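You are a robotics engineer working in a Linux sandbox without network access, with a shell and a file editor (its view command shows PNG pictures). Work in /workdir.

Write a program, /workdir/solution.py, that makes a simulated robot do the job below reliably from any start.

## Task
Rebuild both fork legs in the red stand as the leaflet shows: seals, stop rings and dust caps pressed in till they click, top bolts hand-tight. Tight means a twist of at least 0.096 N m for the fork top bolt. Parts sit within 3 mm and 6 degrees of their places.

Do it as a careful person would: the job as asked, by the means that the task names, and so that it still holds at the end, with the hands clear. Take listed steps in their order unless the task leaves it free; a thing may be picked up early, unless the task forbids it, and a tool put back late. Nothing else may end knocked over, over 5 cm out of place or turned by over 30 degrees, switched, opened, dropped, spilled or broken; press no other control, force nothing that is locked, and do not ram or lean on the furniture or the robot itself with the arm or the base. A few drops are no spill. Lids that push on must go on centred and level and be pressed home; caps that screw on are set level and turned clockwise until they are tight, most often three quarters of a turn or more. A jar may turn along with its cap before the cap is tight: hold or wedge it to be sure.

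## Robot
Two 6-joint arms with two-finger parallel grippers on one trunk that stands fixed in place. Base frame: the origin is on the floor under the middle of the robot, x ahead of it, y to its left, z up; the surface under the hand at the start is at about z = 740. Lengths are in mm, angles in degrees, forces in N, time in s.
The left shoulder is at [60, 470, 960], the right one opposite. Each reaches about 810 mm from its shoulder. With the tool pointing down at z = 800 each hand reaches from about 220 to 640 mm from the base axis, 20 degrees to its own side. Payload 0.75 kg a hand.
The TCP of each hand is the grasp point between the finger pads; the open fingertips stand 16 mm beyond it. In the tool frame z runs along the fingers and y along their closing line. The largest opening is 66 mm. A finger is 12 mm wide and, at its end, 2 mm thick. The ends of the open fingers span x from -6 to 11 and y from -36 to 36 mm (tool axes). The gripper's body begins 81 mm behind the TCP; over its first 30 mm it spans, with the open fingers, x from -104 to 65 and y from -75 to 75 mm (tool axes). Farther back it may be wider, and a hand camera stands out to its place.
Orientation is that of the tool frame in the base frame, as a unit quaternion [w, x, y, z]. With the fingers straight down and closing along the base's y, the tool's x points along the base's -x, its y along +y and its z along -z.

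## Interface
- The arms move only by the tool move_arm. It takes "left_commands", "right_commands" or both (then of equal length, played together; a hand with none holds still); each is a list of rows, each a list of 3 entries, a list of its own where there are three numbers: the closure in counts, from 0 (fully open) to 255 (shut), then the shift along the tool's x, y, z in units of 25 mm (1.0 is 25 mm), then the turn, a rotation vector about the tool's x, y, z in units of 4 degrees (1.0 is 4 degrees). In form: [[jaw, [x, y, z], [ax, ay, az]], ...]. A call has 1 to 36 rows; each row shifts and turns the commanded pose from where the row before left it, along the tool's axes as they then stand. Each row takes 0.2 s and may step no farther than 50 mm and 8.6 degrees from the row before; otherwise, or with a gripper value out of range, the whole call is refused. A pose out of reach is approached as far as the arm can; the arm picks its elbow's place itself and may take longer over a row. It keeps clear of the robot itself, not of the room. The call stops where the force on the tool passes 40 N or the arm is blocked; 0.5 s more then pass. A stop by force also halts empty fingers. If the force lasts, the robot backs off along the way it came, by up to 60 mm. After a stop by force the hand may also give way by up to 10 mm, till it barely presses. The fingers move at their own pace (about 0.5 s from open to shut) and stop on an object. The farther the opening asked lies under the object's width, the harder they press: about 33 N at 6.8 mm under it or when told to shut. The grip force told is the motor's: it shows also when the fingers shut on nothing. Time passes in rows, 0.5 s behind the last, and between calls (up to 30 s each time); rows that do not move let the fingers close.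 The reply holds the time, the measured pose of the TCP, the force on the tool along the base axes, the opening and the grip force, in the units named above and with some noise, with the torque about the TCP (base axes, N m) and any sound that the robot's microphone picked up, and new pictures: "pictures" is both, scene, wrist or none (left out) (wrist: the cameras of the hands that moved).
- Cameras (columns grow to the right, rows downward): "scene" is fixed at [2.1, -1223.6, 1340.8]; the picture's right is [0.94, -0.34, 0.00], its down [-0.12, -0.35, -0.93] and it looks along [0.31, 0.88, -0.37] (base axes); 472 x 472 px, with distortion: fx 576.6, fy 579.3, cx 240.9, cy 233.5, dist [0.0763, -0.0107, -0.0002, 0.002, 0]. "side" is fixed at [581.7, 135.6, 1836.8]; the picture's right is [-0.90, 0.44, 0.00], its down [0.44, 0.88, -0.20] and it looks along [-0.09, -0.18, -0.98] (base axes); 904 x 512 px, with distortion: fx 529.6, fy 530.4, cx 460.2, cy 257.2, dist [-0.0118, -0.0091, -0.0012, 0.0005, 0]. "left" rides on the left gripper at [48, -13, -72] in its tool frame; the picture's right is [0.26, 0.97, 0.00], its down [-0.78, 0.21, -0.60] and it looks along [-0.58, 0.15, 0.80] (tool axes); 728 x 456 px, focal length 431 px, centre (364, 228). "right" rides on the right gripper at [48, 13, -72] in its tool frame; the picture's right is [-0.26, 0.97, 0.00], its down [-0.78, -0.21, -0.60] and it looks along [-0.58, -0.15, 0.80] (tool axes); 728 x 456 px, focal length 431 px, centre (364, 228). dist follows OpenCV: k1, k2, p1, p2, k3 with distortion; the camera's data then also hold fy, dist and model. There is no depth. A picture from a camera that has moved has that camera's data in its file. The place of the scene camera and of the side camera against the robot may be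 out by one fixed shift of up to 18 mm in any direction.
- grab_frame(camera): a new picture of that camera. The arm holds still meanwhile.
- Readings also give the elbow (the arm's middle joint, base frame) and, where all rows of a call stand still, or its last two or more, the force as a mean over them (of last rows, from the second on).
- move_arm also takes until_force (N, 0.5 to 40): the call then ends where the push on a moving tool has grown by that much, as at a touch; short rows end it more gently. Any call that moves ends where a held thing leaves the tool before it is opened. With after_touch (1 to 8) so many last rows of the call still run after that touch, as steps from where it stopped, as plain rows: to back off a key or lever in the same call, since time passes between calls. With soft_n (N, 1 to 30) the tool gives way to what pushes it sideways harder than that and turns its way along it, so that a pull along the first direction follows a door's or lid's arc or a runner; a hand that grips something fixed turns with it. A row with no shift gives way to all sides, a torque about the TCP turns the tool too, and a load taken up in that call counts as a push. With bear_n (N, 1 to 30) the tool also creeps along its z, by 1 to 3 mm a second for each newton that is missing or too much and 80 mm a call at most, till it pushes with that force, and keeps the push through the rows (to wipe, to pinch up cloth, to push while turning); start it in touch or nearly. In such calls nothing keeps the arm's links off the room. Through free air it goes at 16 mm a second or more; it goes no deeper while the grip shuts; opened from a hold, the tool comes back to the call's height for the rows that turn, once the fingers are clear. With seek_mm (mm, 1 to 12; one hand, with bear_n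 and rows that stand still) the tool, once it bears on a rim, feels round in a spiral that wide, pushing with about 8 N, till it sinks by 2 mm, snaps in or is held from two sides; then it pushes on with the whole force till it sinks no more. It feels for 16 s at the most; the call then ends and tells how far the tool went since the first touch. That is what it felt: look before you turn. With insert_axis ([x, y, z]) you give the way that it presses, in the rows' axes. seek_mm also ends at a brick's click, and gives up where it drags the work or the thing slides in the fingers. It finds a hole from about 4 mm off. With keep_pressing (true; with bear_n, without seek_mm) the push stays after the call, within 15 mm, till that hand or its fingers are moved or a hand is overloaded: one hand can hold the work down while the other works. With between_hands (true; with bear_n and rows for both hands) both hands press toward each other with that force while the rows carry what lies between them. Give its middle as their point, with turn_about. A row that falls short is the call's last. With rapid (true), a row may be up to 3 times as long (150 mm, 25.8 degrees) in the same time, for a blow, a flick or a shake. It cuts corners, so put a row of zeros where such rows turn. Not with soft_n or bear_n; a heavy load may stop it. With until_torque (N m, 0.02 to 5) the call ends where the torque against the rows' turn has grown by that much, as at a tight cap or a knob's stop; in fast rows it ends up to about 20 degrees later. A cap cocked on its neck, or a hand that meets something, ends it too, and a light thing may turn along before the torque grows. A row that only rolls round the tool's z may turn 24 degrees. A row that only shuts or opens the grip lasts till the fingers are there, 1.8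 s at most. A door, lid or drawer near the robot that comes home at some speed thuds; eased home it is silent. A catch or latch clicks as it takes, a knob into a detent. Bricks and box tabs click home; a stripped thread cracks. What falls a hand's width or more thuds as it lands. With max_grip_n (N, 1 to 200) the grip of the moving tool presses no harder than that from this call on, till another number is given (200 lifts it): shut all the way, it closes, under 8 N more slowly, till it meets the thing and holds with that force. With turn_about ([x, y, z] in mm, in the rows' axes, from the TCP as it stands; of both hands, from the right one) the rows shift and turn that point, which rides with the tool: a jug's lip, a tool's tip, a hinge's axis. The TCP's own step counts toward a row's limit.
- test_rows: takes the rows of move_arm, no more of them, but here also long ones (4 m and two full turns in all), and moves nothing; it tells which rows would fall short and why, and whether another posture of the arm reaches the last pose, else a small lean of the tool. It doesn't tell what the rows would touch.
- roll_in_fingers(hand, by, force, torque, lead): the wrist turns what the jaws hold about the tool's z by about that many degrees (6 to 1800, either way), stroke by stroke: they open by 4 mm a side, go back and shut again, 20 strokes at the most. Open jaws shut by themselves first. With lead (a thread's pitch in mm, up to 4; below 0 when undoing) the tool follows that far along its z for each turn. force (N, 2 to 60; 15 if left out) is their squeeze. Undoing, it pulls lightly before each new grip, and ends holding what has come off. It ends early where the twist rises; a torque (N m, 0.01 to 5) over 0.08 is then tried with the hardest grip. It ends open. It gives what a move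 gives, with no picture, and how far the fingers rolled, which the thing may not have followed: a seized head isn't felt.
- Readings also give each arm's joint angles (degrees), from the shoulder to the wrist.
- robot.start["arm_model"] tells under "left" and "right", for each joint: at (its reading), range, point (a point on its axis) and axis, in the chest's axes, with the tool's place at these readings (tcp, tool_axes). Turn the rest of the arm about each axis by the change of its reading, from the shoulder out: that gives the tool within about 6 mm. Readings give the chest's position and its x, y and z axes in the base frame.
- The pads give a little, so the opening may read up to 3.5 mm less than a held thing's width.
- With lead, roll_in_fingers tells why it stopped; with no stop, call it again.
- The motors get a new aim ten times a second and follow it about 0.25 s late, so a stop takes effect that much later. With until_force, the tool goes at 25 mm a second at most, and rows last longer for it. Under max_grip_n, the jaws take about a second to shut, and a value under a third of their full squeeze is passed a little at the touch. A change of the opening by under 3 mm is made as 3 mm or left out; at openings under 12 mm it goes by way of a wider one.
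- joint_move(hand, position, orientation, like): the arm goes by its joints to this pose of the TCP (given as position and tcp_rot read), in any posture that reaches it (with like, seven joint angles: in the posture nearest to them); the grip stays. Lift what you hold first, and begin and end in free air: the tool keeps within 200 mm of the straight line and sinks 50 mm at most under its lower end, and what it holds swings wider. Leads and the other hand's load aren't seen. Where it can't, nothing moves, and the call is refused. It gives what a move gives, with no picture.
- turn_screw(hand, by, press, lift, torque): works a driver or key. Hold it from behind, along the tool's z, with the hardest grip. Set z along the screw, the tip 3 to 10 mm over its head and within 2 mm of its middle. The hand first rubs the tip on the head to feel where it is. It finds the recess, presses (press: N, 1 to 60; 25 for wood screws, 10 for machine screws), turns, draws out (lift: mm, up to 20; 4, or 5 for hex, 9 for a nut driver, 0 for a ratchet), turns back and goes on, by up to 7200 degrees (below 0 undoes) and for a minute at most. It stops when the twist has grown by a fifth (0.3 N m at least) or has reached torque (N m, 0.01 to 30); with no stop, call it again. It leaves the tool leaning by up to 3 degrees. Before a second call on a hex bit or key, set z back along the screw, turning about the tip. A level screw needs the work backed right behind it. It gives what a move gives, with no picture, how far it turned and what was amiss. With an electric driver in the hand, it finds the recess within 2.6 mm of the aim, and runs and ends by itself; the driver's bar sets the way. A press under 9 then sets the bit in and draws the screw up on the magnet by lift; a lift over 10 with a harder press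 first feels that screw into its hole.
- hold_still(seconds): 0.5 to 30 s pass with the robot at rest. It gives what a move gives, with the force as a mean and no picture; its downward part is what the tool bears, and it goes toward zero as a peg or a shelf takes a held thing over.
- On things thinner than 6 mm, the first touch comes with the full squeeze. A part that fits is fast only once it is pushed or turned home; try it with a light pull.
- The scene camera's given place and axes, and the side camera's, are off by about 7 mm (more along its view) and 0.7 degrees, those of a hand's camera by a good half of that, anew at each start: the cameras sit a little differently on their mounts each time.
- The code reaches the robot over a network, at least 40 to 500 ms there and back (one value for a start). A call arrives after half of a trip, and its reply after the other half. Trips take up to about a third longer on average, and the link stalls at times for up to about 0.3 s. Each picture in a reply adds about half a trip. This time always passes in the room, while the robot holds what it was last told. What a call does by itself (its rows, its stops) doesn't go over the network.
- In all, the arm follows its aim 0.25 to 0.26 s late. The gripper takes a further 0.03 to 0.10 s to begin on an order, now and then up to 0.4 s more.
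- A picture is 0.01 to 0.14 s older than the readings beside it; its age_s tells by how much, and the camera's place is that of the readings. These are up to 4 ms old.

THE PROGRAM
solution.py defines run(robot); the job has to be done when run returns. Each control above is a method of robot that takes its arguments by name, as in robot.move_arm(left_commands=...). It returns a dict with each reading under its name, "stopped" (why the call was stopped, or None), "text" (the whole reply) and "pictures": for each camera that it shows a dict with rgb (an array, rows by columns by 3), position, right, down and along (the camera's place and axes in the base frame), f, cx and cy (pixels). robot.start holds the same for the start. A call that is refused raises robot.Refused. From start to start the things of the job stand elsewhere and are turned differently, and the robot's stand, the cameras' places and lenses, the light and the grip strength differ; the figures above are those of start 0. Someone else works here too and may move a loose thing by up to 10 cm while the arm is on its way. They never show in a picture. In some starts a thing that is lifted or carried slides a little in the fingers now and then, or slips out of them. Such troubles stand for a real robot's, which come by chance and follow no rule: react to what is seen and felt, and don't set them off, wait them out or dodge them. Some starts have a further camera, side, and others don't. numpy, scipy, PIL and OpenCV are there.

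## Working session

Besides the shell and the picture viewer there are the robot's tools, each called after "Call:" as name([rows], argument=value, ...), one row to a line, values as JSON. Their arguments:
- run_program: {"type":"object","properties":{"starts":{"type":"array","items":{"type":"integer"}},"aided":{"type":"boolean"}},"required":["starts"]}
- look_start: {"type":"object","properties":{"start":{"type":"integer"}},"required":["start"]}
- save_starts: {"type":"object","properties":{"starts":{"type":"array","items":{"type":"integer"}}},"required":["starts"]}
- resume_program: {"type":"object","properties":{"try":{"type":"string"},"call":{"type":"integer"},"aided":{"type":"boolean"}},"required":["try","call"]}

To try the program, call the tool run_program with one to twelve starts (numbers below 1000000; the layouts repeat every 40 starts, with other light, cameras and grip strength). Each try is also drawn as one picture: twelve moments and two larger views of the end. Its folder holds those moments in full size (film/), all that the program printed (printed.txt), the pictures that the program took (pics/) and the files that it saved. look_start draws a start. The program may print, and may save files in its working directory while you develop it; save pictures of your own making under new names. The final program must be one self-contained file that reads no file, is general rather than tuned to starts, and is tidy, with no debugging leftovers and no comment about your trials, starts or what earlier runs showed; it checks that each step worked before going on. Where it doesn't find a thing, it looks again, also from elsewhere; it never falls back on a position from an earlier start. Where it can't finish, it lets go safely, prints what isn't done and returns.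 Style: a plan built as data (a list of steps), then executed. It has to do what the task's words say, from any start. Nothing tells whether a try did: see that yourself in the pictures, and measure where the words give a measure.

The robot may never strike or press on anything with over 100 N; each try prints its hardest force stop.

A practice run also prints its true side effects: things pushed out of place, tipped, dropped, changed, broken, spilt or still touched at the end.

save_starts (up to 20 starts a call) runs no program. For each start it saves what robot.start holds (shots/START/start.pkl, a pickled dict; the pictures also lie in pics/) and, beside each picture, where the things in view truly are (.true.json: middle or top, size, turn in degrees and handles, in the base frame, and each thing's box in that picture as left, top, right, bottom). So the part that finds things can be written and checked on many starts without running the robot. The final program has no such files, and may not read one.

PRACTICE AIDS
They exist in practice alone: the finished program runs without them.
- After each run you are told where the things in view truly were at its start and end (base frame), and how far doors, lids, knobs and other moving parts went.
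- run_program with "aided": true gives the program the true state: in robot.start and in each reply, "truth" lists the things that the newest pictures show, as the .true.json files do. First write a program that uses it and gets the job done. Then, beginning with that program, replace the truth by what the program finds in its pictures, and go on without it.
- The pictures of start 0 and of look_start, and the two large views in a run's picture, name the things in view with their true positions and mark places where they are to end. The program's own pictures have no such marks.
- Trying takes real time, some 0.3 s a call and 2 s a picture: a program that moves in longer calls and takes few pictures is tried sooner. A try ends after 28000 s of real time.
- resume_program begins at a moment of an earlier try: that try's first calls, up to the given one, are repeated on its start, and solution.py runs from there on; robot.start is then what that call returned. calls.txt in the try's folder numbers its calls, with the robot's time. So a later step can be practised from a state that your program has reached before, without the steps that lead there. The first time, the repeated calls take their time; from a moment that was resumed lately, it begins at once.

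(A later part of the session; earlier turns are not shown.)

View /workdir/view/a.png

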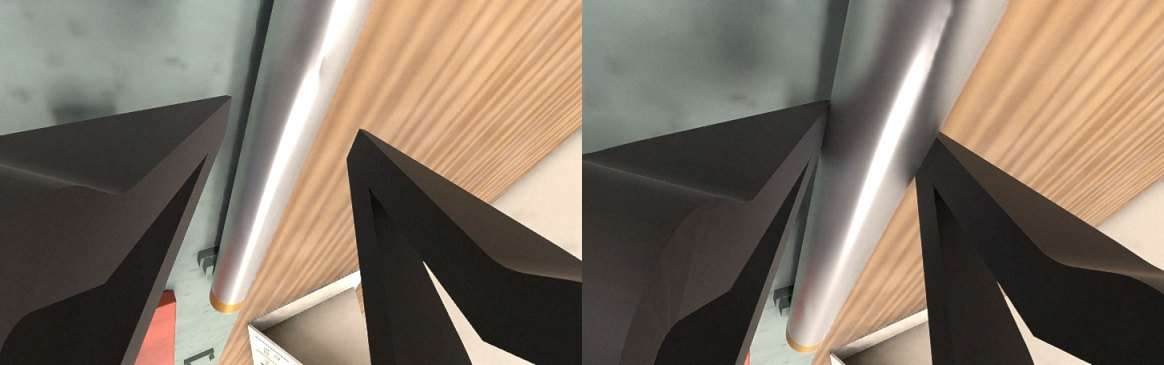

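```bash
cd /workdir; wc -l src/*.py; cat src/10_geometry.py src/15_shapes.py src/20_world.py
```

```text
   168 src/10_geometry.py
   101 src/15_shapes.py
    85 src/20_world.py
   394 src/30_arm.py
   245 src/40_vision.py
   157 src/50_calibration.py
   141 src/55_looking.py
   154 src/60_parts.py
   130 src/65_grasps.py
   265 src/70_fetching.py
   407 src/75_fitting.py
   128 src/78_screwing.py
    88 src/80_plan.py
  2463 total
"""Rebuilds two fork legs with two soft arms and their hand cameras.

Lengths are in mm and angles in degrees. All places are given in the frame of the kit (tray and stand), which is
found anew at each start, together with the errors of each arm's joint readings and of its camera mount.
"""
import itertools
from dataclasses import dataclass

import cv2
import numpy as np
from scipy.ndimage import maximum_filter1d
from scipy.optimize import least_squares
from scipy.spatial import ConvexHull
from scipy.spatial.distance import cdist
from scipy.spatial.transform import Rotation

# ---------------------------------------------------------------------------------------------------- geometry

X, Y, Z = np.eye(3)


def unit(v):
    v = np.asarray(v, float)
    return v / (np.linalg.norm(v, axis=-1, keepdims=True) + 1e-12)


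def norm(v):
    return np.linalg.norm(v, axis=-1)


def angle_between(a, b):
    return np.degrees(np.arccos(np.clip(np.sum(unit(a) * unit(b), -1), -1, 1)))


def about(axis, degrees):
    """Rotation matrices about the coordinate axis 0, 1 or 2, for one angle or an array of them."""
    a = np.radians(degrees)
    i, j = (axis + 1) % 3, (axis + 2) % 3
    m = np.zeros(np.shape(a) + (3, 3))
    m[..., axis, axis] = 1
    m[..., i, i] = m[..., j, j] = np.cos(a)
    m[..., j, i] = np.sin(a)
    m[..., i, j] = -np.sin(a)
    return m


def turn(vector):
    return cv2.Rodrigues(np.radians(np.asarray(vector, float)))[0]


def turn_vector(matrix):
    return Rotation.from_matrix(matrix).as_rotvec(degrees=True)


def turn_onto(a, b):
    """The shortest rotation that takes direction a to direction b."""
    return turn(unit(np.cross(a, b)) * angle_between(a, b))


def frame(position=(0, 0, 0), axes=np.eye(3)):
    position, axes = np.asarray(position, float), np.asarray(axes, float)
    m = np.zeros(np.broadcast_shapes(position.shape[:-1], axes.shape[:-2]) + (4, 4))
    m[..., :3, :3], m[..., :3, 3], m[..., 3, 3] = axes, position, 1
    return m


def frame_along(position, axis):
    """A frame whose z is the given axis."""
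    z = unit(axis)
    x = unit(np.cross(Y if abs(z[1]) < 0.8 else X, z))
    return frame(position, np.c_[x, np.cross(z, x), z])


def inverse(pose):
    axes = np.swapaxes(pose[..., :3, :3], -1, -2)
    return frame(-(axes @ pose[..., :3, 3:])[..., 0], axes)


def carry(pose, points):
    return np.asarray(points, float) @ np.swapaxes(pose[..., :3, :3], -1, -2) + (
        pose[:3, 3] if pose.ndim == 2 else pose[:, None, :3, 3])


def shifted(pose, by):
    return frame(pose[..., :3, 3] + by, pose[..., :3, :3])


def blend(a, b, share):
    return frame(a[:3, 3] + share * (b[:3, 3] - a[:3, 3]),
                 a[:3, :3] @ turn(share * turn_vector(a[:3, :3].T @ b[:3, :3])))


def leaning(heading, tilt, roll):
    """Tool axes: the fingers lean from straight down toward a heading; at roll 180 the camera is on top."""
    return about(2, heading) @ about(1, 180 - np.asarray(tilt, float)) @ about(2, roll)


def circle(radius, height=0.0, count=24):
    a = np.arange(count) * 2 * np.pi / count
    return np.c_[radius * np.cos(a), radius * np.sin(a), np.full(count, float(height))]


# ---------------------------------------------------------------------------------------------------- the robot's build

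HANDS = ("left", "right")
SIDE = {"left": 1, "right": -1}
SHOULDER = {hand: np.array([60.0, 470 * SIDE[hand], 960]) for hand in HANDS}
UPPER_ARM, FOREARM, WRIST_TO_TCP = np.array([60.0, 0, 300]), 300.0, 199.7
READING_SIGN = {"left": np.array([-1.0, 1, 1, -1, 1, -1]), "right": np.ones(6)}
JOINT_LOW = np.array([-120.0, -95, 24, -170, 9, -170])
JOINT_HIGH = np.array([120.0, 68, 165, 170, 118, 170])
FULL_GAP = 66.0


def forward(q):
    """Tool pose, elbow and wrist for joint angles, from the shoulder."""
    q = np.asarray(q, float)
    upper = about(2, q[..., 0]) @ about(1, q[..., 1])
    fore = upper @ about(1, q[..., 2])
    elbow = upper @ UPPER_ARM
    wrist = elbow + FOREARM * fore[..., 2]
    axes = fore @ about(2, q[..., 3]) @ about(1, q[..., 4]) @ about(2, q[..., 5])
    return frame(wrist + WRIST_TO_TCP * axes[..., 2], axes), elbow, wrist


def backward(pose):
    """Joint angles (elbow up, wrist bent forward) for tool poses given from the shoulder."""
    axes = pose[..., :3, :3]
    w = pose[..., :3, 3] - WRIST_TO_TCP * axes[..., 2]
    upper, d = norm(UPPER_ARM), norm(w)
    waist = np.degrees(np.arctan2(w[..., 1], w[..., 0]))
    slope = np.degrees(np.arctan2(norm(w[..., :2]), w[..., 2]))
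    at_shoulder = np.degrees(np.arccos(np.clip((upper ** 2 + d * d - FOREARM ** 2) / (2 * upper * d), -1, 1)))
    at_wrist = np.degrees(np.arccos(np.clip((FOREARM ** 2 + d * d - upper ** 2) / (2 * FOREARM * d), -1, 1)))
    shoulder = slope - at_shoulder - np.degrees(np.arctan2(UPPER_ARM[0], UPPER_ARM[2]))
    m = np.swapaxes(about(2, waist) @ about(1, slope + at_wrist), -1, -2) @ axes
    return np.stack([waist, shoulder, slope + at_wrist - shoulder,
                     np.degrees(np.arctan2(m[..., 1, 2], m[..., 0, 2])),
                     np.degrees(np.arccos(np.clip(m[..., 2, 2], -1, 1))),
                     np.degrees(np.arctan2(m[..., 2, 1], -m[..., 2, 0]))], -1)


def joint_room(q):
    """How many degrees the tightest joint has left; below 0 the pose is out of reach."""
    return np.minimum(q - JOINT_LOW, JOINT_HIGH - q).min(-1)


def jacobian(q):
    """Shift (mm) and turn (degrees) of the tool for a degree of each joint."""
    poses = forward(np.vstack([q, q + 1e-3 * np.eye(6)]))[0]
    return 1e3 * np.c_[poses[1:, :3, 3] - poses[0, :3, 3], turn_vector(poses[1:, :3, :3] @ poses[0, :3, :3].T)].T


def finger_balls(gap):
    """Balls (x, y, z, radius) on the faces of both fingers, in the tool frame."""
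    tip = np.array([[-1.3, 0, 15.8], [8.5, 0, 15.8], [8.5, 2.2, 15.8], [-1.3, 2.2, 15.8]])
    root = np.array([[-24.0, 6, -47], [24, 6, -47], [21, 27, -47], [-21, 27, -47]])
    rings = [tip + (root - tip) * share for share in (0, 0.08, 0.17, 0.3, 0.45, 0.62, 0.8, 1)]
    one = np.vstack(rings + [(ring + np.roll(ring, 1, 0)) / 2 for ring in rings[3:]])
    one = np.vstack([np.c_[one, np.zeros(len(one))], [[x, 16, -56, 12] for x in (-16, 0, 17)]]) + [0, gap / 2, 0, 0]
    return np.vstack([one, one * [1, -1, 1, 1]])


BODY_BALLS = np.array(
    [[x, y, -87, 14] for x in (-9, 9) for y in range(-63, 64, 21)]
    + [[x, y, z, 13] for x, z in ((-32, -91), (-52, -98), (-72, -102), (-93, -106), (-102, -112)) for y in (-12, 12)]
    + [[x, y, z, 13] for x, z in ((30, -90), (48, -83), (52, -100), (32, -112)) for y in (-18, 0, 18)]
    + [[0, 0, z, 34] for z in (-125, -155, -185, -205)], float)
# ---------------------------------------------------------------------------------------------------- turned shapes

def line_points(a, b, spacing):
    a, b = np.asarray(a, float), np.asarray(b, float)
    count = max(2, int(norm(b - a) / spacing))
    return a + (b - a) * ((np.arange(count) + 0.5) / count)[:, None], np.tile(unit(b - a), (count, 1))


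def joined(pieces):
    return np.vstack([p for p, _ in pieces]), np.vstack([t for _, t in pieces])


class Shape:
    """A body of revolution about z. Its profile lists (radius, height, whether that circle shows as an edge)."""
    CELL = 0.2
    round_up_to = np.inf

    def __init__(self, *profile, pitch=0.0):
        self.profile, self.pitch = np.array(profile, float), pitch
        self.radius, self.bottom, self.top = self.profile[:, 0].max(), self.profile[:, 1].min(), self.profile[:, 1].max()
        self.length = self.top - self.bottom
        self.spacing = max(1.2, self.length / 60)
        corners = np.rint((self.profile[:, :2] - [0, self.bottom]) / self.CELL).astype(np.int32) + [0, 4]
        solid = np.zeros((corners[:, 1].max() + 5, corners[:, 0].max() + 5), np.uint8)
        self.solid = cv2.erode(cv2.fillPoly(solid, [corners], 1), np.ones((5, 5), np.uint8)) > 0

    def hit(self, eye, points):
        """The height at which the line from the eye to each point meets the body first, or nan. All in the body's frame."""
        way = eye - points
        square, mixed = (way[:, :2] ** 2).sum(1) + 1e-9, (way[:, :2] * points[:, :2]).sum(1)
        root = np.sqrt(np.maximum(mixed ** 2 - square * ((points[:, :2] ** 2).sum(1) - self.radius ** 2), 0))
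        ends = np.sort((np.array([self.bottom, self.top]) - points[:, 2:]) / (way[:, 2:] + 1e-9), 1)
        enter = np.maximum(np.maximum((-mixed - root) / square, ends[:, 0]), 0)
        leave = np.minimum(np.minimum((root - mixed) / square, ends[:, 1]), 1)
        near = leave > enter
        t = enter[near, None] + (leave - enter)[near, None] * np.linspace(1, 0.01, 28) ** 1.5
        p = points[near, None] + t[..., None] * way[near, None]
        rows = np.clip(np.rint((p[..., 2] - self.bottom) / self.CELL).astype(int) + 4, 0, len(self.solid) - 1)
        columns = np.minimum(np.rint(norm(p[..., :2]) / self.CELL).astype(int), self.solid.shape[1] - 1)
        inside = self.solid[rows, columns]
        heights = np.full(len(points), np.nan)
        heights[near] = np.where(inside.any(1), p[np.arange(len(p)), inside.argmax(1), 2], np.nan)
        return heights

    def hides(self, eye, points):
        return np.isfinite(self.hit(eye, points))

    def edges(self, eye):
        """Points and tangents of the circles and outlines that the body itself does not hide from the eye."""
        pieces = []
        for (r, z, shown), (next_r, next_z, _) in zip(self.profile, np.roll(self.profile, -1, 0)):
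            if shown:
                points = circle(r, z, 64)
                pieces.append((points, np.cross(Z, points) / r))
            if next_z - z > 1.6 and r > 0 and z < self.round_up_to:
                cosine = (r + (next_r - r) / (next_z - z) * (eye[2] - z)) / (norm(eye[:2]) + 1e-9)
                for side in (-1, 1) if abs(cosine) < 0.97 else ():
                    out = about(2, side * np.degrees(np.arccos(cosine))) @ unit(eye * [1, 1, 0])
                    pieces.append(line_points(r * out + Z * z, next_r * out + Z * next_z, self.spacing))
        points, tangents = joined(pieces)
        clear = ~self.hides(eye, points)
        return points[clear], tangents[clear]


class HexHeaded(Shape):
    """A turned shape with a chamfered hexagon on top, one corner of it along x."""
    round_up_to, CORNER, CHAMFER, TOP_CORNER = 1.0, 11.2, 1.0, 10.3

    def edges(self, eye):
        foot, shoulder = circle(self.CORNER, 1.5, 6), circle(self.CORNER, self.top - self.CHAMFER, 6)
        top = circle(self.TOP_CORNER, self.top, 6)
        facing = ((eye - foot) * (foot + np.roll(foot, -1, 0)) * [1, 1, 0]).sum(1) > 0
        lines = [(top[k - 1], top[k]) for k in range(6)] + [(shoulder[k - 1], shoulder[k]) for k in range(6)]
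        lines += [(foot[k - 1], foot[k]) for k in range(6) if facing[k - 1]]
        lines += [(foot[k], shoulder[k]) for k in range(6) if facing[k] or facing[k - 1]]
        points, tangents = joined([line_points(a, b, self.spacing) for a, b in lines])
        clear = ~self.hides(eye, points)
        return joined([super().edges(eye), (points[clear], tangents[clear])])


SHAPES = {
    "leg": Shape((13.3, 900, 0), (19, 900, 0), (19, 918, 0), (24, 935, 1), (24, 960.2, 1), (23.3, 961, 0),
                 (20, 961, 1), (19, 959.5, 0), (19, 939.5, 0), (13.3, 939.5, 0)),
    "tube top": Shape((11.05, 1036, 0), (13, 1036, 0), (13, 1065.3, 1), (12.2, 1066, 0), (11.05, 1066, 1)),
    "capped leg": Shape((0, 918, 0), (19, 918, 0), (24, 935, 1), (24, 960.2, 1), (22.5, 962.5, 0), (22.5, 968.3, 1),
                        (16, 973.5, 1), (13, 973.5, 0), (13, 1030, 0), (0, 1030, 0)),
    "driver": Shape((0, -30, 0), (17.7, -30, 1), (17.7, 18, 0), (21, 18, 1), (21, 28.5, 1), (19.25, 30, 1), (0, 30, 0)),
    "washer": Shape((13.9, -0.8, 0), (18, -0.8, 0), (18, 0.8, 1), (13.9, 0.8, 1)),
    "seal": Shape((13.4, -5, 1), (18.5, -5, 1), (18.5, 5, 1), (14.45, 5, 1), (13.4, 3, 0)),
    "ring": Shape((16.9, -0.6, 0), (17.95, -0.6, 0), (17.95, 0, 1), (16.9, 0, 1)),
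    "tube": Shape((11, -130, 0), (12.2, -129.6, 1), (13, -128.8, 0), (13.05, -126.3, 1), (13.05, -111, 1), (13, -111, 0),
                  (13, 129.3, 1), (12.2, 130, 0), (11.05, 130, 1)),
    "cap": Shape((13.5, -8.5, 1), (17.6, -8.5, 1), (18.3, -7.5, 0), (18.3, -2.5, 0), (22.5, -2.5, 1), (22.5, 3.3, 1),
                 (16, 8.5, 1), (13.5, 8.5, 1)),
    "damper": Shape((0, -50, 0), (6.1, -50, 1), (6.1, 38, 0), (10.2, 38, 1), (10.3, 41.5, 1), (10.3, 46.5, 1),
                    (10, 50, 1), (0, 50, 0)),
    "spring": Shape((6.8, -59.4, 0), (8.5, -60, 1), (9, -59, 0), (9, 59.2, 1), (8.5, 60, 0), (6.8, 59.4, 1), pitch=7.5),
    "spacer": Shape((7.2, -13, 1), (10, -13, 1), (10, 13, 1), (7.1, 13, 1)),
    "bolt": HexHeaded((0, -12.5, 0), (9.6, -12.5, 1), (10.42, -11.7, 0), (10.42, -1.2, 0), (13, -1.2, 1), (13, 0.9, 1),
                      (12.3, 1.5, 0), (9.9, 1.5, 0), (9.9, 11.5, 0), (9.0, 12.5, 0), (0, 12.5, 0)),
}
# ---------------------------------------------------------------------------------------------------- the kit

TABLE, TRAY, RIM, TUBE_TOP = 740.0, 749.0, 961.0, 1066.0
TRAY_LOW, TRAY_HIGH = np.array([290.0, -380]), np.array([600.0, 380])
LEG = {hand: np.array([465.0, 60 * SIDE[hand], 0]) for hand in HANDS}
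HOLDERS = {"washer": (327, 135, 763.6), "ring": (327, 270, 763.6), "damper": (394, 180, 761), "spring": (504, 200, 764),
           "tube": (564, 225.5, 768)}
DRIVER_HOME = np.array([335.0, 0, 779])

# Boxes as (least x, most x, least y, most y, top); those of the second list stand on both sides of the stand.
BOXES = [(150, 1300, -1000, 1000, TABLE), (290, 600, -380, 380, TRAY), (400, 530, -100, 100, 761),
         (440, 490, -98, 98, 800), (420, 510, -78, 78, 915),
         (622, 900, -700, -45, 780), (640, 900, -700, -45, 840), (667, 900, -700, -45, 900), (695, 900, -700, -45, 1015)]
PAIRED_BOXES = [(290, 600, 380, 390, 767), (382, 406, 139, 151, 758), (382, 406, 194, 206, 758), (490, 518, 154, 166, 760),
                (490, 518, 234, 246, 760), (547, 581, 129, 141, 763), (547, 581, 309, 321, 763)]
BOXES += PAIRED_BOXES + [(x0, x1, -y1, -y0, top) for x0, x1, y0, y1, top in PAIRED_BOXES]


def floor_at(xy):
    return np.where(np.all((xy[..., :2] > TRAY_LOW) & (xy[..., :2] < TRAY_HIGH), -1), TRAY, TABLE)


def holder_pose(kind, hand):
    """Where the kit keeps a part: rings flat on their posts, rods level with their tops pointing outward."""
    return frame(np.multiply(HOLDERS[kind], [1, SIDE[hand], 1]), about(0, 0 if kind in ("washer", "ring") else -90 * SIDE[hand]))


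@dataclass(eq=False)
class Part:
    kind: str
    pose: np.ndarray

    @property
    def shape(self):
        return SHAPES[self.kind]

    @property
    def place(self):
        return self.pose[:3, 3]


class Room:
    """What the arms have to keep clear of: boxes, upright columns and the loose parts.

    homes are the poses at which parts are kept or were put down, as long as none has been lifted from there.
    """
    FAR = 110.0

    def __init__(self):
        self.parts = []
        self.homes = [Part("driver", frame(DRIVER_HOME))]
        self.homes += [Part(kind, holder_pose(kind, hand)) for kind in HOLDERS for hand in HANDS]
        self.columns = {(hand, "leg"): (LEG[hand], 24, RIM) for hand in HANDS}
        self.columns.update({(hand, kind): (holder_pose(kind, hand)[:3, 3], SHAPES[kind].radius - 1, 762)
                             for hand in HANDS for kind in ("washer", "ring")})
        self.put_robot(np.zeros(3))

    def put_robot(self, origin):
        self.boxes = BOXES + [(origin[0] - 300, origin[0] + 187, origin[1] - 640, origin[1] + 640, 835)]
        self.columns.update({(hand, "foot"): (origin + SHOULDER[hand], 110, 910) for hand in HANDS})

    def distance(self, points, skip=()):
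        """Distance of each point from the nearest thing, up to FAR."""
        flat = points.reshape(-1, 3).astype(np.float32)
        order = np.argsort(flat[:, 2])
        x, y, z = flat[order].T.copy()
        nearest = np.full(len(z), self.FAR, np.float32)

        def meet(count, *gaps):
            outside = np.sqrt(sum(np.maximum(gap, 0) ** 2 for gap in gaps))
            nearest[:count] = np.minimum(nearest[:count], outside + np.minimum(np.maximum.reduce(gaps), 0))

        for x0, x1, y0, y1, top in self.boxes:
            n = np.searchsorted(z, top + self.FAR)
            meet(n, np.maximum(x0 - x[:n], x[:n] - x1), np.maximum(y0 - y[:n], y[:n] - y1), z[:n] - top)
        for name, (centre, radius, top) in self.columns.items():
            n = np.searchsorted(z, top + self.FAR) * (name not in skip)
            meet(n, np.hypot(x[:n] - centre[0], y[:n] - centre[1]) - radius, z[:n] - top)
        for part in self.parts:
            n = np.searchsorted(z, part.place[2] + 30 + self.FAR) * (part not in skip)
            local = carry(inverse(part.pose), flat[order[:n]])
            meet(n, norm(local[:, :2]) - part.shape.radius, np.abs(local[:, 2]) - part.shape.top)
        result = np.empty_like(nearest)
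        result[order] = nearest
        return result.reshape(points.shape[:-1])
```

```bash
cd /workdir; cat src/30_arm.py
```

```text
# ---------------------------------------------------------------------------------------------------- moving an arm

USUAL_PLAY = np.array([0.16, 0.9, 0.25, 0.12, 0.17, 0.1])
USUAL_SAG = np.array([0, -0.4, -0.2, 0, -0.15, 0])
STIFFNESS = np.array([0.75, 4.6, 4.0, 0.55, 0.9, 0.2])
TRAVEL_ROOM = 16.0
STRETCHED = 76.0
UNSTRETCH = np.array([0, 0, 30.0, 0, 10, 0])
SWEEP = np.array([1, 1, 0.8, 0.4, 0.5, 0.3])
NO_LOAD = np.zeros((0, 4))


class Trouble(Exception):
    """A step went wrong; it is tried again from a fresh look."""


class Stopped(Trouble):
    """A move through free air was stopped."""


class NoWay(Trouble):
    """A posture cannot be reached through free air."""


def jaw_for(gap):
    return int(np.clip(round(255 * (1 - gap / FULL_GAP)), 0, 255))


def read_pose(reply, hand):
    w, x, y, z = reply[hand + "_tcp_rot"]
    return frame(np.array(reply[hand + "_position"]) - SHOULDER[hand], Rotation.from_quat([x, y, z, w]).as_matrix())


class Arm:
    """One arm. Joint angles q are as read; the true pose in the kit's frame follows from offsets and base.

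    held is the part in its fingers, with the pose in the tool's frame, and lost is a part as it was when it left them
    unasked. claims are postures that the arm is about to take, and shunned ones have led to a trouble.
    """

    def __init__(self, robot, hand, room):
        self.robot, self.hand, self.room = robot, hand, room
        self.other = None
        self.base = SHOULDER[hand].copy()
        self.offsets = np.zeros(6)
        self.sag, self.slack, self.heading = USUAL_SAG.copy(), USUAL_PLAY.copy(), np.zeros(6)
        self.jaw, self.clicks = 0, 0
        self.held, self.lost, self.claims, self.shunned = None, None, [], []
        self.random = np.random.default_rng(1)
        self.take_in(robot.start)
        self.command, self.aim = read_pose(robot.start, hand), self.q

    def take_in(self, reply):
        """Joins the coarse joint readings with the finer reading of the tool's place."""
        self.clicks += any(sound in reply.get("text", "") for sound in ("snap", "click"))
        self.gap, self.grip_force = reply[self.hand + "_finger_gap"], reply[self.hand + "_grasp_force"]
        self.force = np.array(reply[self.hand + "_contact_force"], float)
        q = np.array(reply[self.hand + "_joint angles"])[[0, 1, 3, 4, 5, 6]] * READING_SIGN[self.hand]
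        told, model = read_pose(reply, self.hand), forward(q)[0]
        weight = np.array([0.6, 0.6, 0.6, 1, 1, 1])
        miss = np.r_[told[:3, 3] - model[:3, 3], turn_vector(told[:3, :3] @ model[:3, :3].T)]
        self.q = q + np.linalg.lstsq(np.vstack([jacobian(q) * weight[:, None], np.eye(6)]),
                                     np.r_[miss * weight, np.zeros(6)], rcond=None)[0]

    def pose_at(self, q):
        return shifted(forward(q + self.offsets)[0], self.base)

    @property
    def pose(self):
        return self.pose_at(self.q)

    def joints_for(self, pose):
        return backward(shifted(pose, -self.base)) - self.offsets

    # -- keeping clear

    @property
    def load(self):
        if self.held is None:
            return NO_LOAD
        shape = self.held.shape
        points = np.vstack([circle(shape.radius, z, 8) for z in np.linspace(shape.bottom, shape.top, 2 + int(shape.length / 14))])
        return np.c_[carry(self.held.pose, points), np.zeros(len(points))]

    def balls(self, q, gap=None, loaded=True):
        """Centres and radii of balls that cover fingers, load, hand and arm, for rows of joint angles."""
        pose, elbow, wrist = forward(np.atleast_2d(q) + self.offsets)
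        hand = np.vstack([finger_balls(self.gap if gap is None else gap), self.load if loaded else NO_LOAD, BODY_BALLS])
        share = np.linspace(0, 1, 7)[None, :, None]
        links = np.concatenate([elbow[:, None] + share * (wrist - elbow)[:, None], share[:, 2:] * elbow[:, None]], 1)
        return (np.concatenate([carry(pose, hand[:, :3]), links], 1) + self.base,
                np.r_[hand[:, 3], np.full(7, 38.0), np.full(5, 50.0)])

    def apart(self, q, their_q):
        """For rows of joint angles, the room between this arm and the other one in any of its given postures."""
        def thinned(arm, rows):
            centres, radii = arm.balls(rows)
            used = (radii > 5) | (np.arange(len(radii)) % 5 == 0)
            return centres[:, used], radii[used]

        (centres, radii), (theirs, their_radii) = thinned(self, q), thinned(self.other, their_q)
        between = cdist(centres.reshape(-1, 3), theirs.reshape(-1, 3)) - np.tile(their_radii, len(theirs))
        return (between.min(1).reshape(centres.shape[:2]) - radii).min(1)

    def clearance(self, q):
        """For rows of joint angles, the room that the arm has. The hand keeps off the upper arm and the waist's axis."""
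        q = np.atleast_2d(q)
        (centres, radii), (_, elbow, wrist) = self.balls(q), forward(q)
        hand, upper = centres[:, :-12] - self.base, unit(elbow)[:, None]
        beside = norm(hand - upper * np.clip((hand * upper).sum(-1, keepdims=True), 0, 300)) - radii[:-12]
        ahead = (wrist * about(2, q[:, 0])[:, :, 0]).sum(1)
        return np.minimum.reduce([(self.room.distance(centres) - radii).min(1), beside.min(1) - 55, ahead - 100,
                                  self.apart(q, np.array([self.other.q] + self.other.claims)) - 10])

    def dislike(self, q):
        """A cost for postures near those that have led to a trouble."""
        return sum(6.0 * (np.abs(q - bad).max(-1) < 20) for bad in self.shunned)

    def advance(self, a, b, need):
        """How far the straight way from a to b is free."""
        path = np.linspace(a, b, int(np.abs(b - a) @ SWEEP / 1.6) + 3)
        for first in range(1, len(path), 16):
            piece = path[first:first + 16]
            free = self.clearance(piece) >= need(piece)
            if not free.all():
                return path[max(first + free.argmin() - 3, 0)]
        return b

    def route(self, goal):
        """Joint waypoints to the goal: straight, by way of a lift, or by two random trees that grow toward each other."""
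        start, ends = self.q, np.array([self.q, goal])
        at_ends = self.clearance(ends)
        if at_ends[1] < -4:
            raise NoWay("the goal of the %s arm is not free" % self.hand)

        def need(q):
            return np.minimum(TRAVEL_ROOM, (at_ends - 2 + 0.5 * np.abs(q[:, None] - ends) @ SWEEP).min(1))

        def grow(tree, q, origin=None):
            if origin is None:
                origin = int(np.argmin([np.abs(node - q) @ SWEEP for node, _ in tree]))
            reached = self.advance(tree[origin][0], q, need)
            if reached is q or np.abs(reached - tree[origin][0]) @ SWEEP > 3:
                tree.append((reached, origin))
            return reached is q

        def joined_at(i, j):
            return self.shortened(self.branch(trees[0], i)[::-1] + self.branch(trees[1], j), need)

        trees = [[(end, None)] for end in (start, goal)]
        if self.advance(start, goal, need) is goal:
            return [goal]
        for tree in trees:
            for up, back in ((40, 0), (100, 20), (180, 50), (260, 90), (330, 130)):
                pose = self.pose_at(tree[0][0])
                q = self.joints_for(shifted(pose, Z * up - back * unit((pose[:3, 3] - self.base) * [1, 1, 0])))
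                if joint_room(q) < 0 or not grow(tree, q, len(tree) - 1):
                    break
        for i, j in sorted(itertools.product(range(len(trees[0])), range(len(trees[1]))), key=sum)[1:]:
            if self.advance(trees[0][i][0], trees[1][j][0], need) is trees[1][j][0]:
                return joined_at(i, j)
        for attempt in range(500):
            tree, other = trees[attempt % 2], trees[1 - attempt % 2]
            near = start + (goal - start) * self.random.uniform(0, 1, 6) if attempt % 4 < 2 else tree[0][0]
            count = len(tree)
            grow(tree, np.clip(near + self.random.normal(0, 25, 6) - [0, 10, 0, 0, 0, 0], JOINT_LOW + UNSTRETCH, JOINT_HIGH))
            if len(tree) > count and grow(other, tree[-1][0]):
                return joined_at(len(trees[0]) - 1, len(trees[1]) - 1)
        raise NoWay("no free way for the %s arm" % self.hand)

    @staticmethod
    def branch(tree, index):
        nodes = []
        while index is not None:
            node, index = tree[index]
            nodes.append(node)
        return nodes

    def shortened(self, nodes, need):
        path, i = [], 0
        while i < len(nodes) - 1:
            i = next(j for j in range(len(nodes) - 1, i, -1)
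                     if j == i + 1 or self.advance(nodes[i], nodes[j], need) is nodes[j])
            path.append(nodes[i])
        return path

    # -- commands

    def send(self, **arguments):
        try:
            reply = self.robot.move_arm(**arguments)
        except self.robot.Refused as refusal:
            raise Trouble("a move was refused: %s" % refusal)
        self.take_in(reply)
        self.other.take_in(reply)
        return reply

    def play(self, aims, **options):
        """Sends joint aims as rows and keeps track of the commanded pose. Gives the reason of a stop, if any.

        The robot takes shifts to a tenth of a mm and turns to a hundredth of a degree, so the rows are rounded likewise.
        """
        rows, poses, pose = [], [], self.command
        for goal in forward(np.array(aims))[0]:
            way = inverse(pose) @ goal
            for left in range(int(max(norm(way[:3, 3]) / 49, norm(turn_vector(way[:3, :3])) / 8.5)) + 1, 0, -1):
                way = inverse(pose) @ goal
                step, spin = np.round(way[:3, 3] / left, 1), np.round(turn_vector(way[:3, :3]) / left, 2)
                rows.append([int(self.jaw), (step / 25).tolist(), (spin / 4).tolist()])
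                pose = pose @ frame(step, turn(spin))
                poses.append(pose)
        self.aim = aims[-1]
        for first in range(0, len(rows), 36):
            reply = self.send(**{self.hand + "_commands": rows[first:first + 36]}, **options)
            self.command = poses[first:first + 36][-1]
            if reply["stopped"]:
                self.command, self.aim = read_pose(reply, self.hand), self.q
                return reply["stopped"]
            if self.hand + " hand out of reach" in reply["text"] and norm(self.command[:3, 3] - forward(self.q)[0][:3, 3]) > 25:
                self.shunned.append(aims[-1])
                self.aim = self.q
                return "kept from its way"
        return None

    def lose(self):
        self.lost, self.held = Part(self.held.kind, self.pose @ self.held.pose), None
        raise Trouble("the %s is no longer in the %s hand" % (self.lost.kind, self.hand))

    def feels_held(self):
        """Whether opening and grip force fit the part that the hand is thought to hold."""
        return 1.2 * self.held.shape.radius < self.gap < 2 * self.held.shape.radius + 3 and self.grip_force > 0.45

    def follow(self, path, touching=False, **options):
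        """Leads the joints along a path. The aim of each that moves runs ahead by the slack that friction leaves, and by the sag.

        In free air both are learnt from what falls short, and a stop is a trouble. In touch a stop is told instead.
        """
        start = self.q
        moves = np.diff(np.vstack([start, path]), axis=0)
        ways = np.sign(moves) * (np.abs(moves) * len(path) > 0.02)
        lead = np.where(ways.any(0), self.sag, self.aim - start)
        aims = list(path + lead + ways * self.slack)
        aims[-1] += 0.4 * self.slack * [0, ways[-1, 1] == 0, 0, 0, 0, 0]
        stopped = self.play([(self.aim + aims[0]) / 2] + aims + [aims[-1]] * 2 + [path[-1] + lead], **options)
        if stopped and "left the tool" in stopped and self.held:
            self.play([self.aim] * 3)
            if not self.feels_held():
                self.lose()
        way = ways[-1]
        short = (path[-1] - self.q) * np.abs(way)
        short += 0.04 * way * ((self.q - start) * way < 0.015)
        if not touching:
            if stopped:
                raise Stopped("the %s arm was %s" % (self.hand, stopped))
            reverse = (way * self.heading < 0) & (np.abs(path[-1] - start) < 2)
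            self.slack = np.clip(self.slack + 0.2 * short * way * reverse, 0.6 * USUAL_PLAY, 1.7 * USUAL_PLAY)
            self.sag = self.sag + np.clip(np.where(reverse, 0.3, 0.5) * short, -0.7, 0.7)
        self.heading = np.where(way == 0, self.heading, way)
        return stopped

    def paced(self, waypoints, haste):
        """A path through waypoints that starts and ends gently and slows down where the elbow is stretched."""
        path = [self.q]
        for waypoint in waypoints:
            start, shares = path[-1], np.linspace(0, 1, 30)
            q = start + np.outer(shares, waypoint - start)
            poses = forward(q)[0]
            rows = np.maximum(norm(np.diff(poses[:, :3, 3], axis=0)) / 42,
                              norm(turn_vector(np.swapaxes(poses[:-1, :3, :3], 1, 2) @ poses[1:, :3, :3])) / 8.0)
            clock = np.r_[0, np.cumsum(rows / (haste * np.clip((q[1:, 2] - 38) / 42, 0.2, 1)) + 1e-6)]
            ticks = np.linspace(0, clock[-1], int(clock[-1]) + 3)[1:]
            path += list(start + np.outer(np.interp(ticks, clock, shares), waypoint - start))
        return np.array([path[0] + 0.3 * (path[1] - path[0])] + path[1:-1]
                        + [path[-1] + share * (path[-2] - path[-1]) for share in (0.4, 0.1, 0)])

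    def travel(self, goal):
        """Goes to joint angles through free air. A stretched arm may read its own friction as a push, and goes on slower.

        Sag beyond the usual is put down in part to an error in the reckoning of the commanded pose.
        """
        drift = 0.6 * (self.sag - USUAL_SAG)
        self.command = forward(self.aim - drift)[0] @ inverse(forward(self.aim)[0]) @ self.command
        self.aim, self.sag = self.aim - drift, self.sag - drift
        for haste in (1.0, 0.5, 0.4, 0.3, 0.3, 0.3, 0.3, 0.3):
            try:
                self.follow(self.paced(self.route(goal), haste))
                return
            except Stopped as stop:
                if self.q[2] > STRETCHED or "force" not in str(stop):
                    raise
        raise Trouble("the %s arm does not get on" % self.hand)

    def travel_to_any(self, goals):
        """Goes to the first of some postures to which there is a way. Tells whether there was one."""
        for goal in goals:
            try:
                self.travel(goal)
                return True
            except NoWay:
                self.shunned.append(goal)
        return False

    def glide(self, goal, pace=8.0, **options):
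        """Goes straight to a pose, at so many mm a row."""
        start = self.pose
        count = int(max(norm(goal[:3, 3] - start[:3, 3]) / pace,
                        norm(turn_vector(start[:3, :3].T @ goal[:3, :3])) / 5)) + 1
        shares = np.r_[np.arange(1, count), count - 0.3, count] / count
        path = self.joints_for(np.array([blend(start, goal, share) for share in shares]))
        if np.abs(np.diff(np.vstack([self.q, path]), axis=0)).max() > 25 or path[:, 2].min() < 14:
            raise Trouble("the %s arm cannot go straight to its goal" % self.hand)
        return self.follow(path, **options)

    def above(self, goal, point):
        return carry(self.pose, point)[2] - carry(goal, point)[2]

    def miss(self, goal, point, after_dip=False):
        """The shift of a point of the tool and the turn that lead to a goal pose, now or after a dip to its height."""
        pose = self.pose_at(self.dipped(self.q, point, self.above(goal, point) * after_dip))
        return np.r_[carry(goal, point) - carry(pose, point), turn_vector(goal[:3, :3] @ pose[:3, :3].T)]

    def settle(self, goal, point, within, lean, tries, height=1.0, hover=None):
        """Nudges as few joints as will do till a point of the tool is where the goal pose has it, or something is in the way.

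        With hover, a range of heights, the point stays that far over the goal, where a dip will lead it there.
        """
        sag, weight = self.sag, 1 / np.array([within, within, height, lean, lean, lean])
        for left in range(tries, -1, -1):
            miss, above = self.miss(goal, point, bool(hover)), self.above(goal, point)
            astray = above - np.mean(hover) if hover and not hover[0] < above < hover[1] else 0.0
            if norm(miss[:2]) < within and abs(miss[2]) < height and norm(miss[3:]) < lean and not astray:
                return True
            if np.abs(self.sag - sag).max() > 1.1:
                self.sag = sag
                self.play([self.q + sag])
                return False
            moves = jacobian(self.q + self.offsets)
            moves[:3] += np.cross(np.radians(moves[3:].T), self.pose[:3, :3] @ point).T
            effort, rise = 0.04 * norm(moves.T * weight), moves[2]
            if hover:
                moves = moves - np.outer(moves[:, 1], rise / rise[1])
            best = (np.inf, None)
            for used in itertools.product((0, 1), repeat=6):
                m = moves * weight[:, None] * used
                change = np.linalg.solve(m.T @ m + np.eye(6), m.T @ (miss * weight))
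                cost = ((m @ change - miss * weight) ** 2).sum() + change @ change + effort ** 2 @ used
                best = min(best, (cost, change), key=lambda choice: choice[0])
            q, above = self.q + best[1], above + rise @ best[1]
            if hover and not hover[0] < above < hover[1]:
                q = self.dipped(q, point, above - np.mean(hover))
            if left:
                self.follow(q[None])
        return False

    def clear_off(self, distance=45.0):
        """Leaves what the empty fingers are at, by the freest of a few straight ways."""
        pose = self.pose
        back = -unit(pose[:3, 2] * [1, 1, 0])
        ways = unit([back + 0.15 * Z, 0.4 * Z - pose[:3, 2], Z])
        paths = [self.joints_for(shifted(np.tile(pose, (7, 1, 1)), np.outer(np.linspace(0, distance, 7), way))) for way in ways]
        room = [np.minimum(self.clearance(path), 12).sum() + 10 * min(joint_room(path).min(), 0)
                - 10 * max(np.abs(np.diff(path, axis=0)).max() - 15, 0) for path in paths]
        self.follow(np.clip(paths[np.argmax(room)][1:], JOINT_LOW - 4, JOINT_HIGH + 4), touching=True)

    def dipped(self, q, point, depth):
        """Joint angles with the shoulder alone turned so far that a point of the tool sinks by a depth."""
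        reach = norm((carry(self.pose_at(q), point) - self.base)[:2])
        return q + [0, np.degrees(depth / reach), 0, 0, 0, 0]

    def dip(self, point, depth):
        """Lowers a point of the tool by the shoulder alone: friction holds the other joints exactly as they are."""
        return self.follow(np.linspace(self.q, self.dipped(self.q, point, depth), int(abs(depth) / 2) + 3)[1:], touching=True)

    def give(self, point, force):
        """How far the joints give way to a force that the tool exerts at a point."""
        lever = self.pose[:3, :3] @ point
        moves = jacobian(self.q + self.offsets)
        return (np.degrees(moves[:3].T @ force) + moves[3:].T @ np.cross(lever, force)) / 1000 / STIFFNESS

    def push(self, point, forces):
        """Pushes straight down at a point of the tool with one force after the other, till something clicks."""
        aim, clicks, trim = self.aim, self.clicks, np.zeros(3)
        for force in forces:
            if self.play([aim + self.give(point, -Z * force - trim)] * 2):
                return
            if self.clicks > clicks:
                break
            trim += 0.6 * np.clip(Z * force - self.force, -7, 7)
        self.play([(aim + self.aim) / 2, aim, aim])

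    def set_gap(self, gap, rows=1, **options):
        self.jaw = jaw_for(gap)
        if self.play([self.aim] * rows, **options):
            self.play([self.aim] * rows, **options)
```

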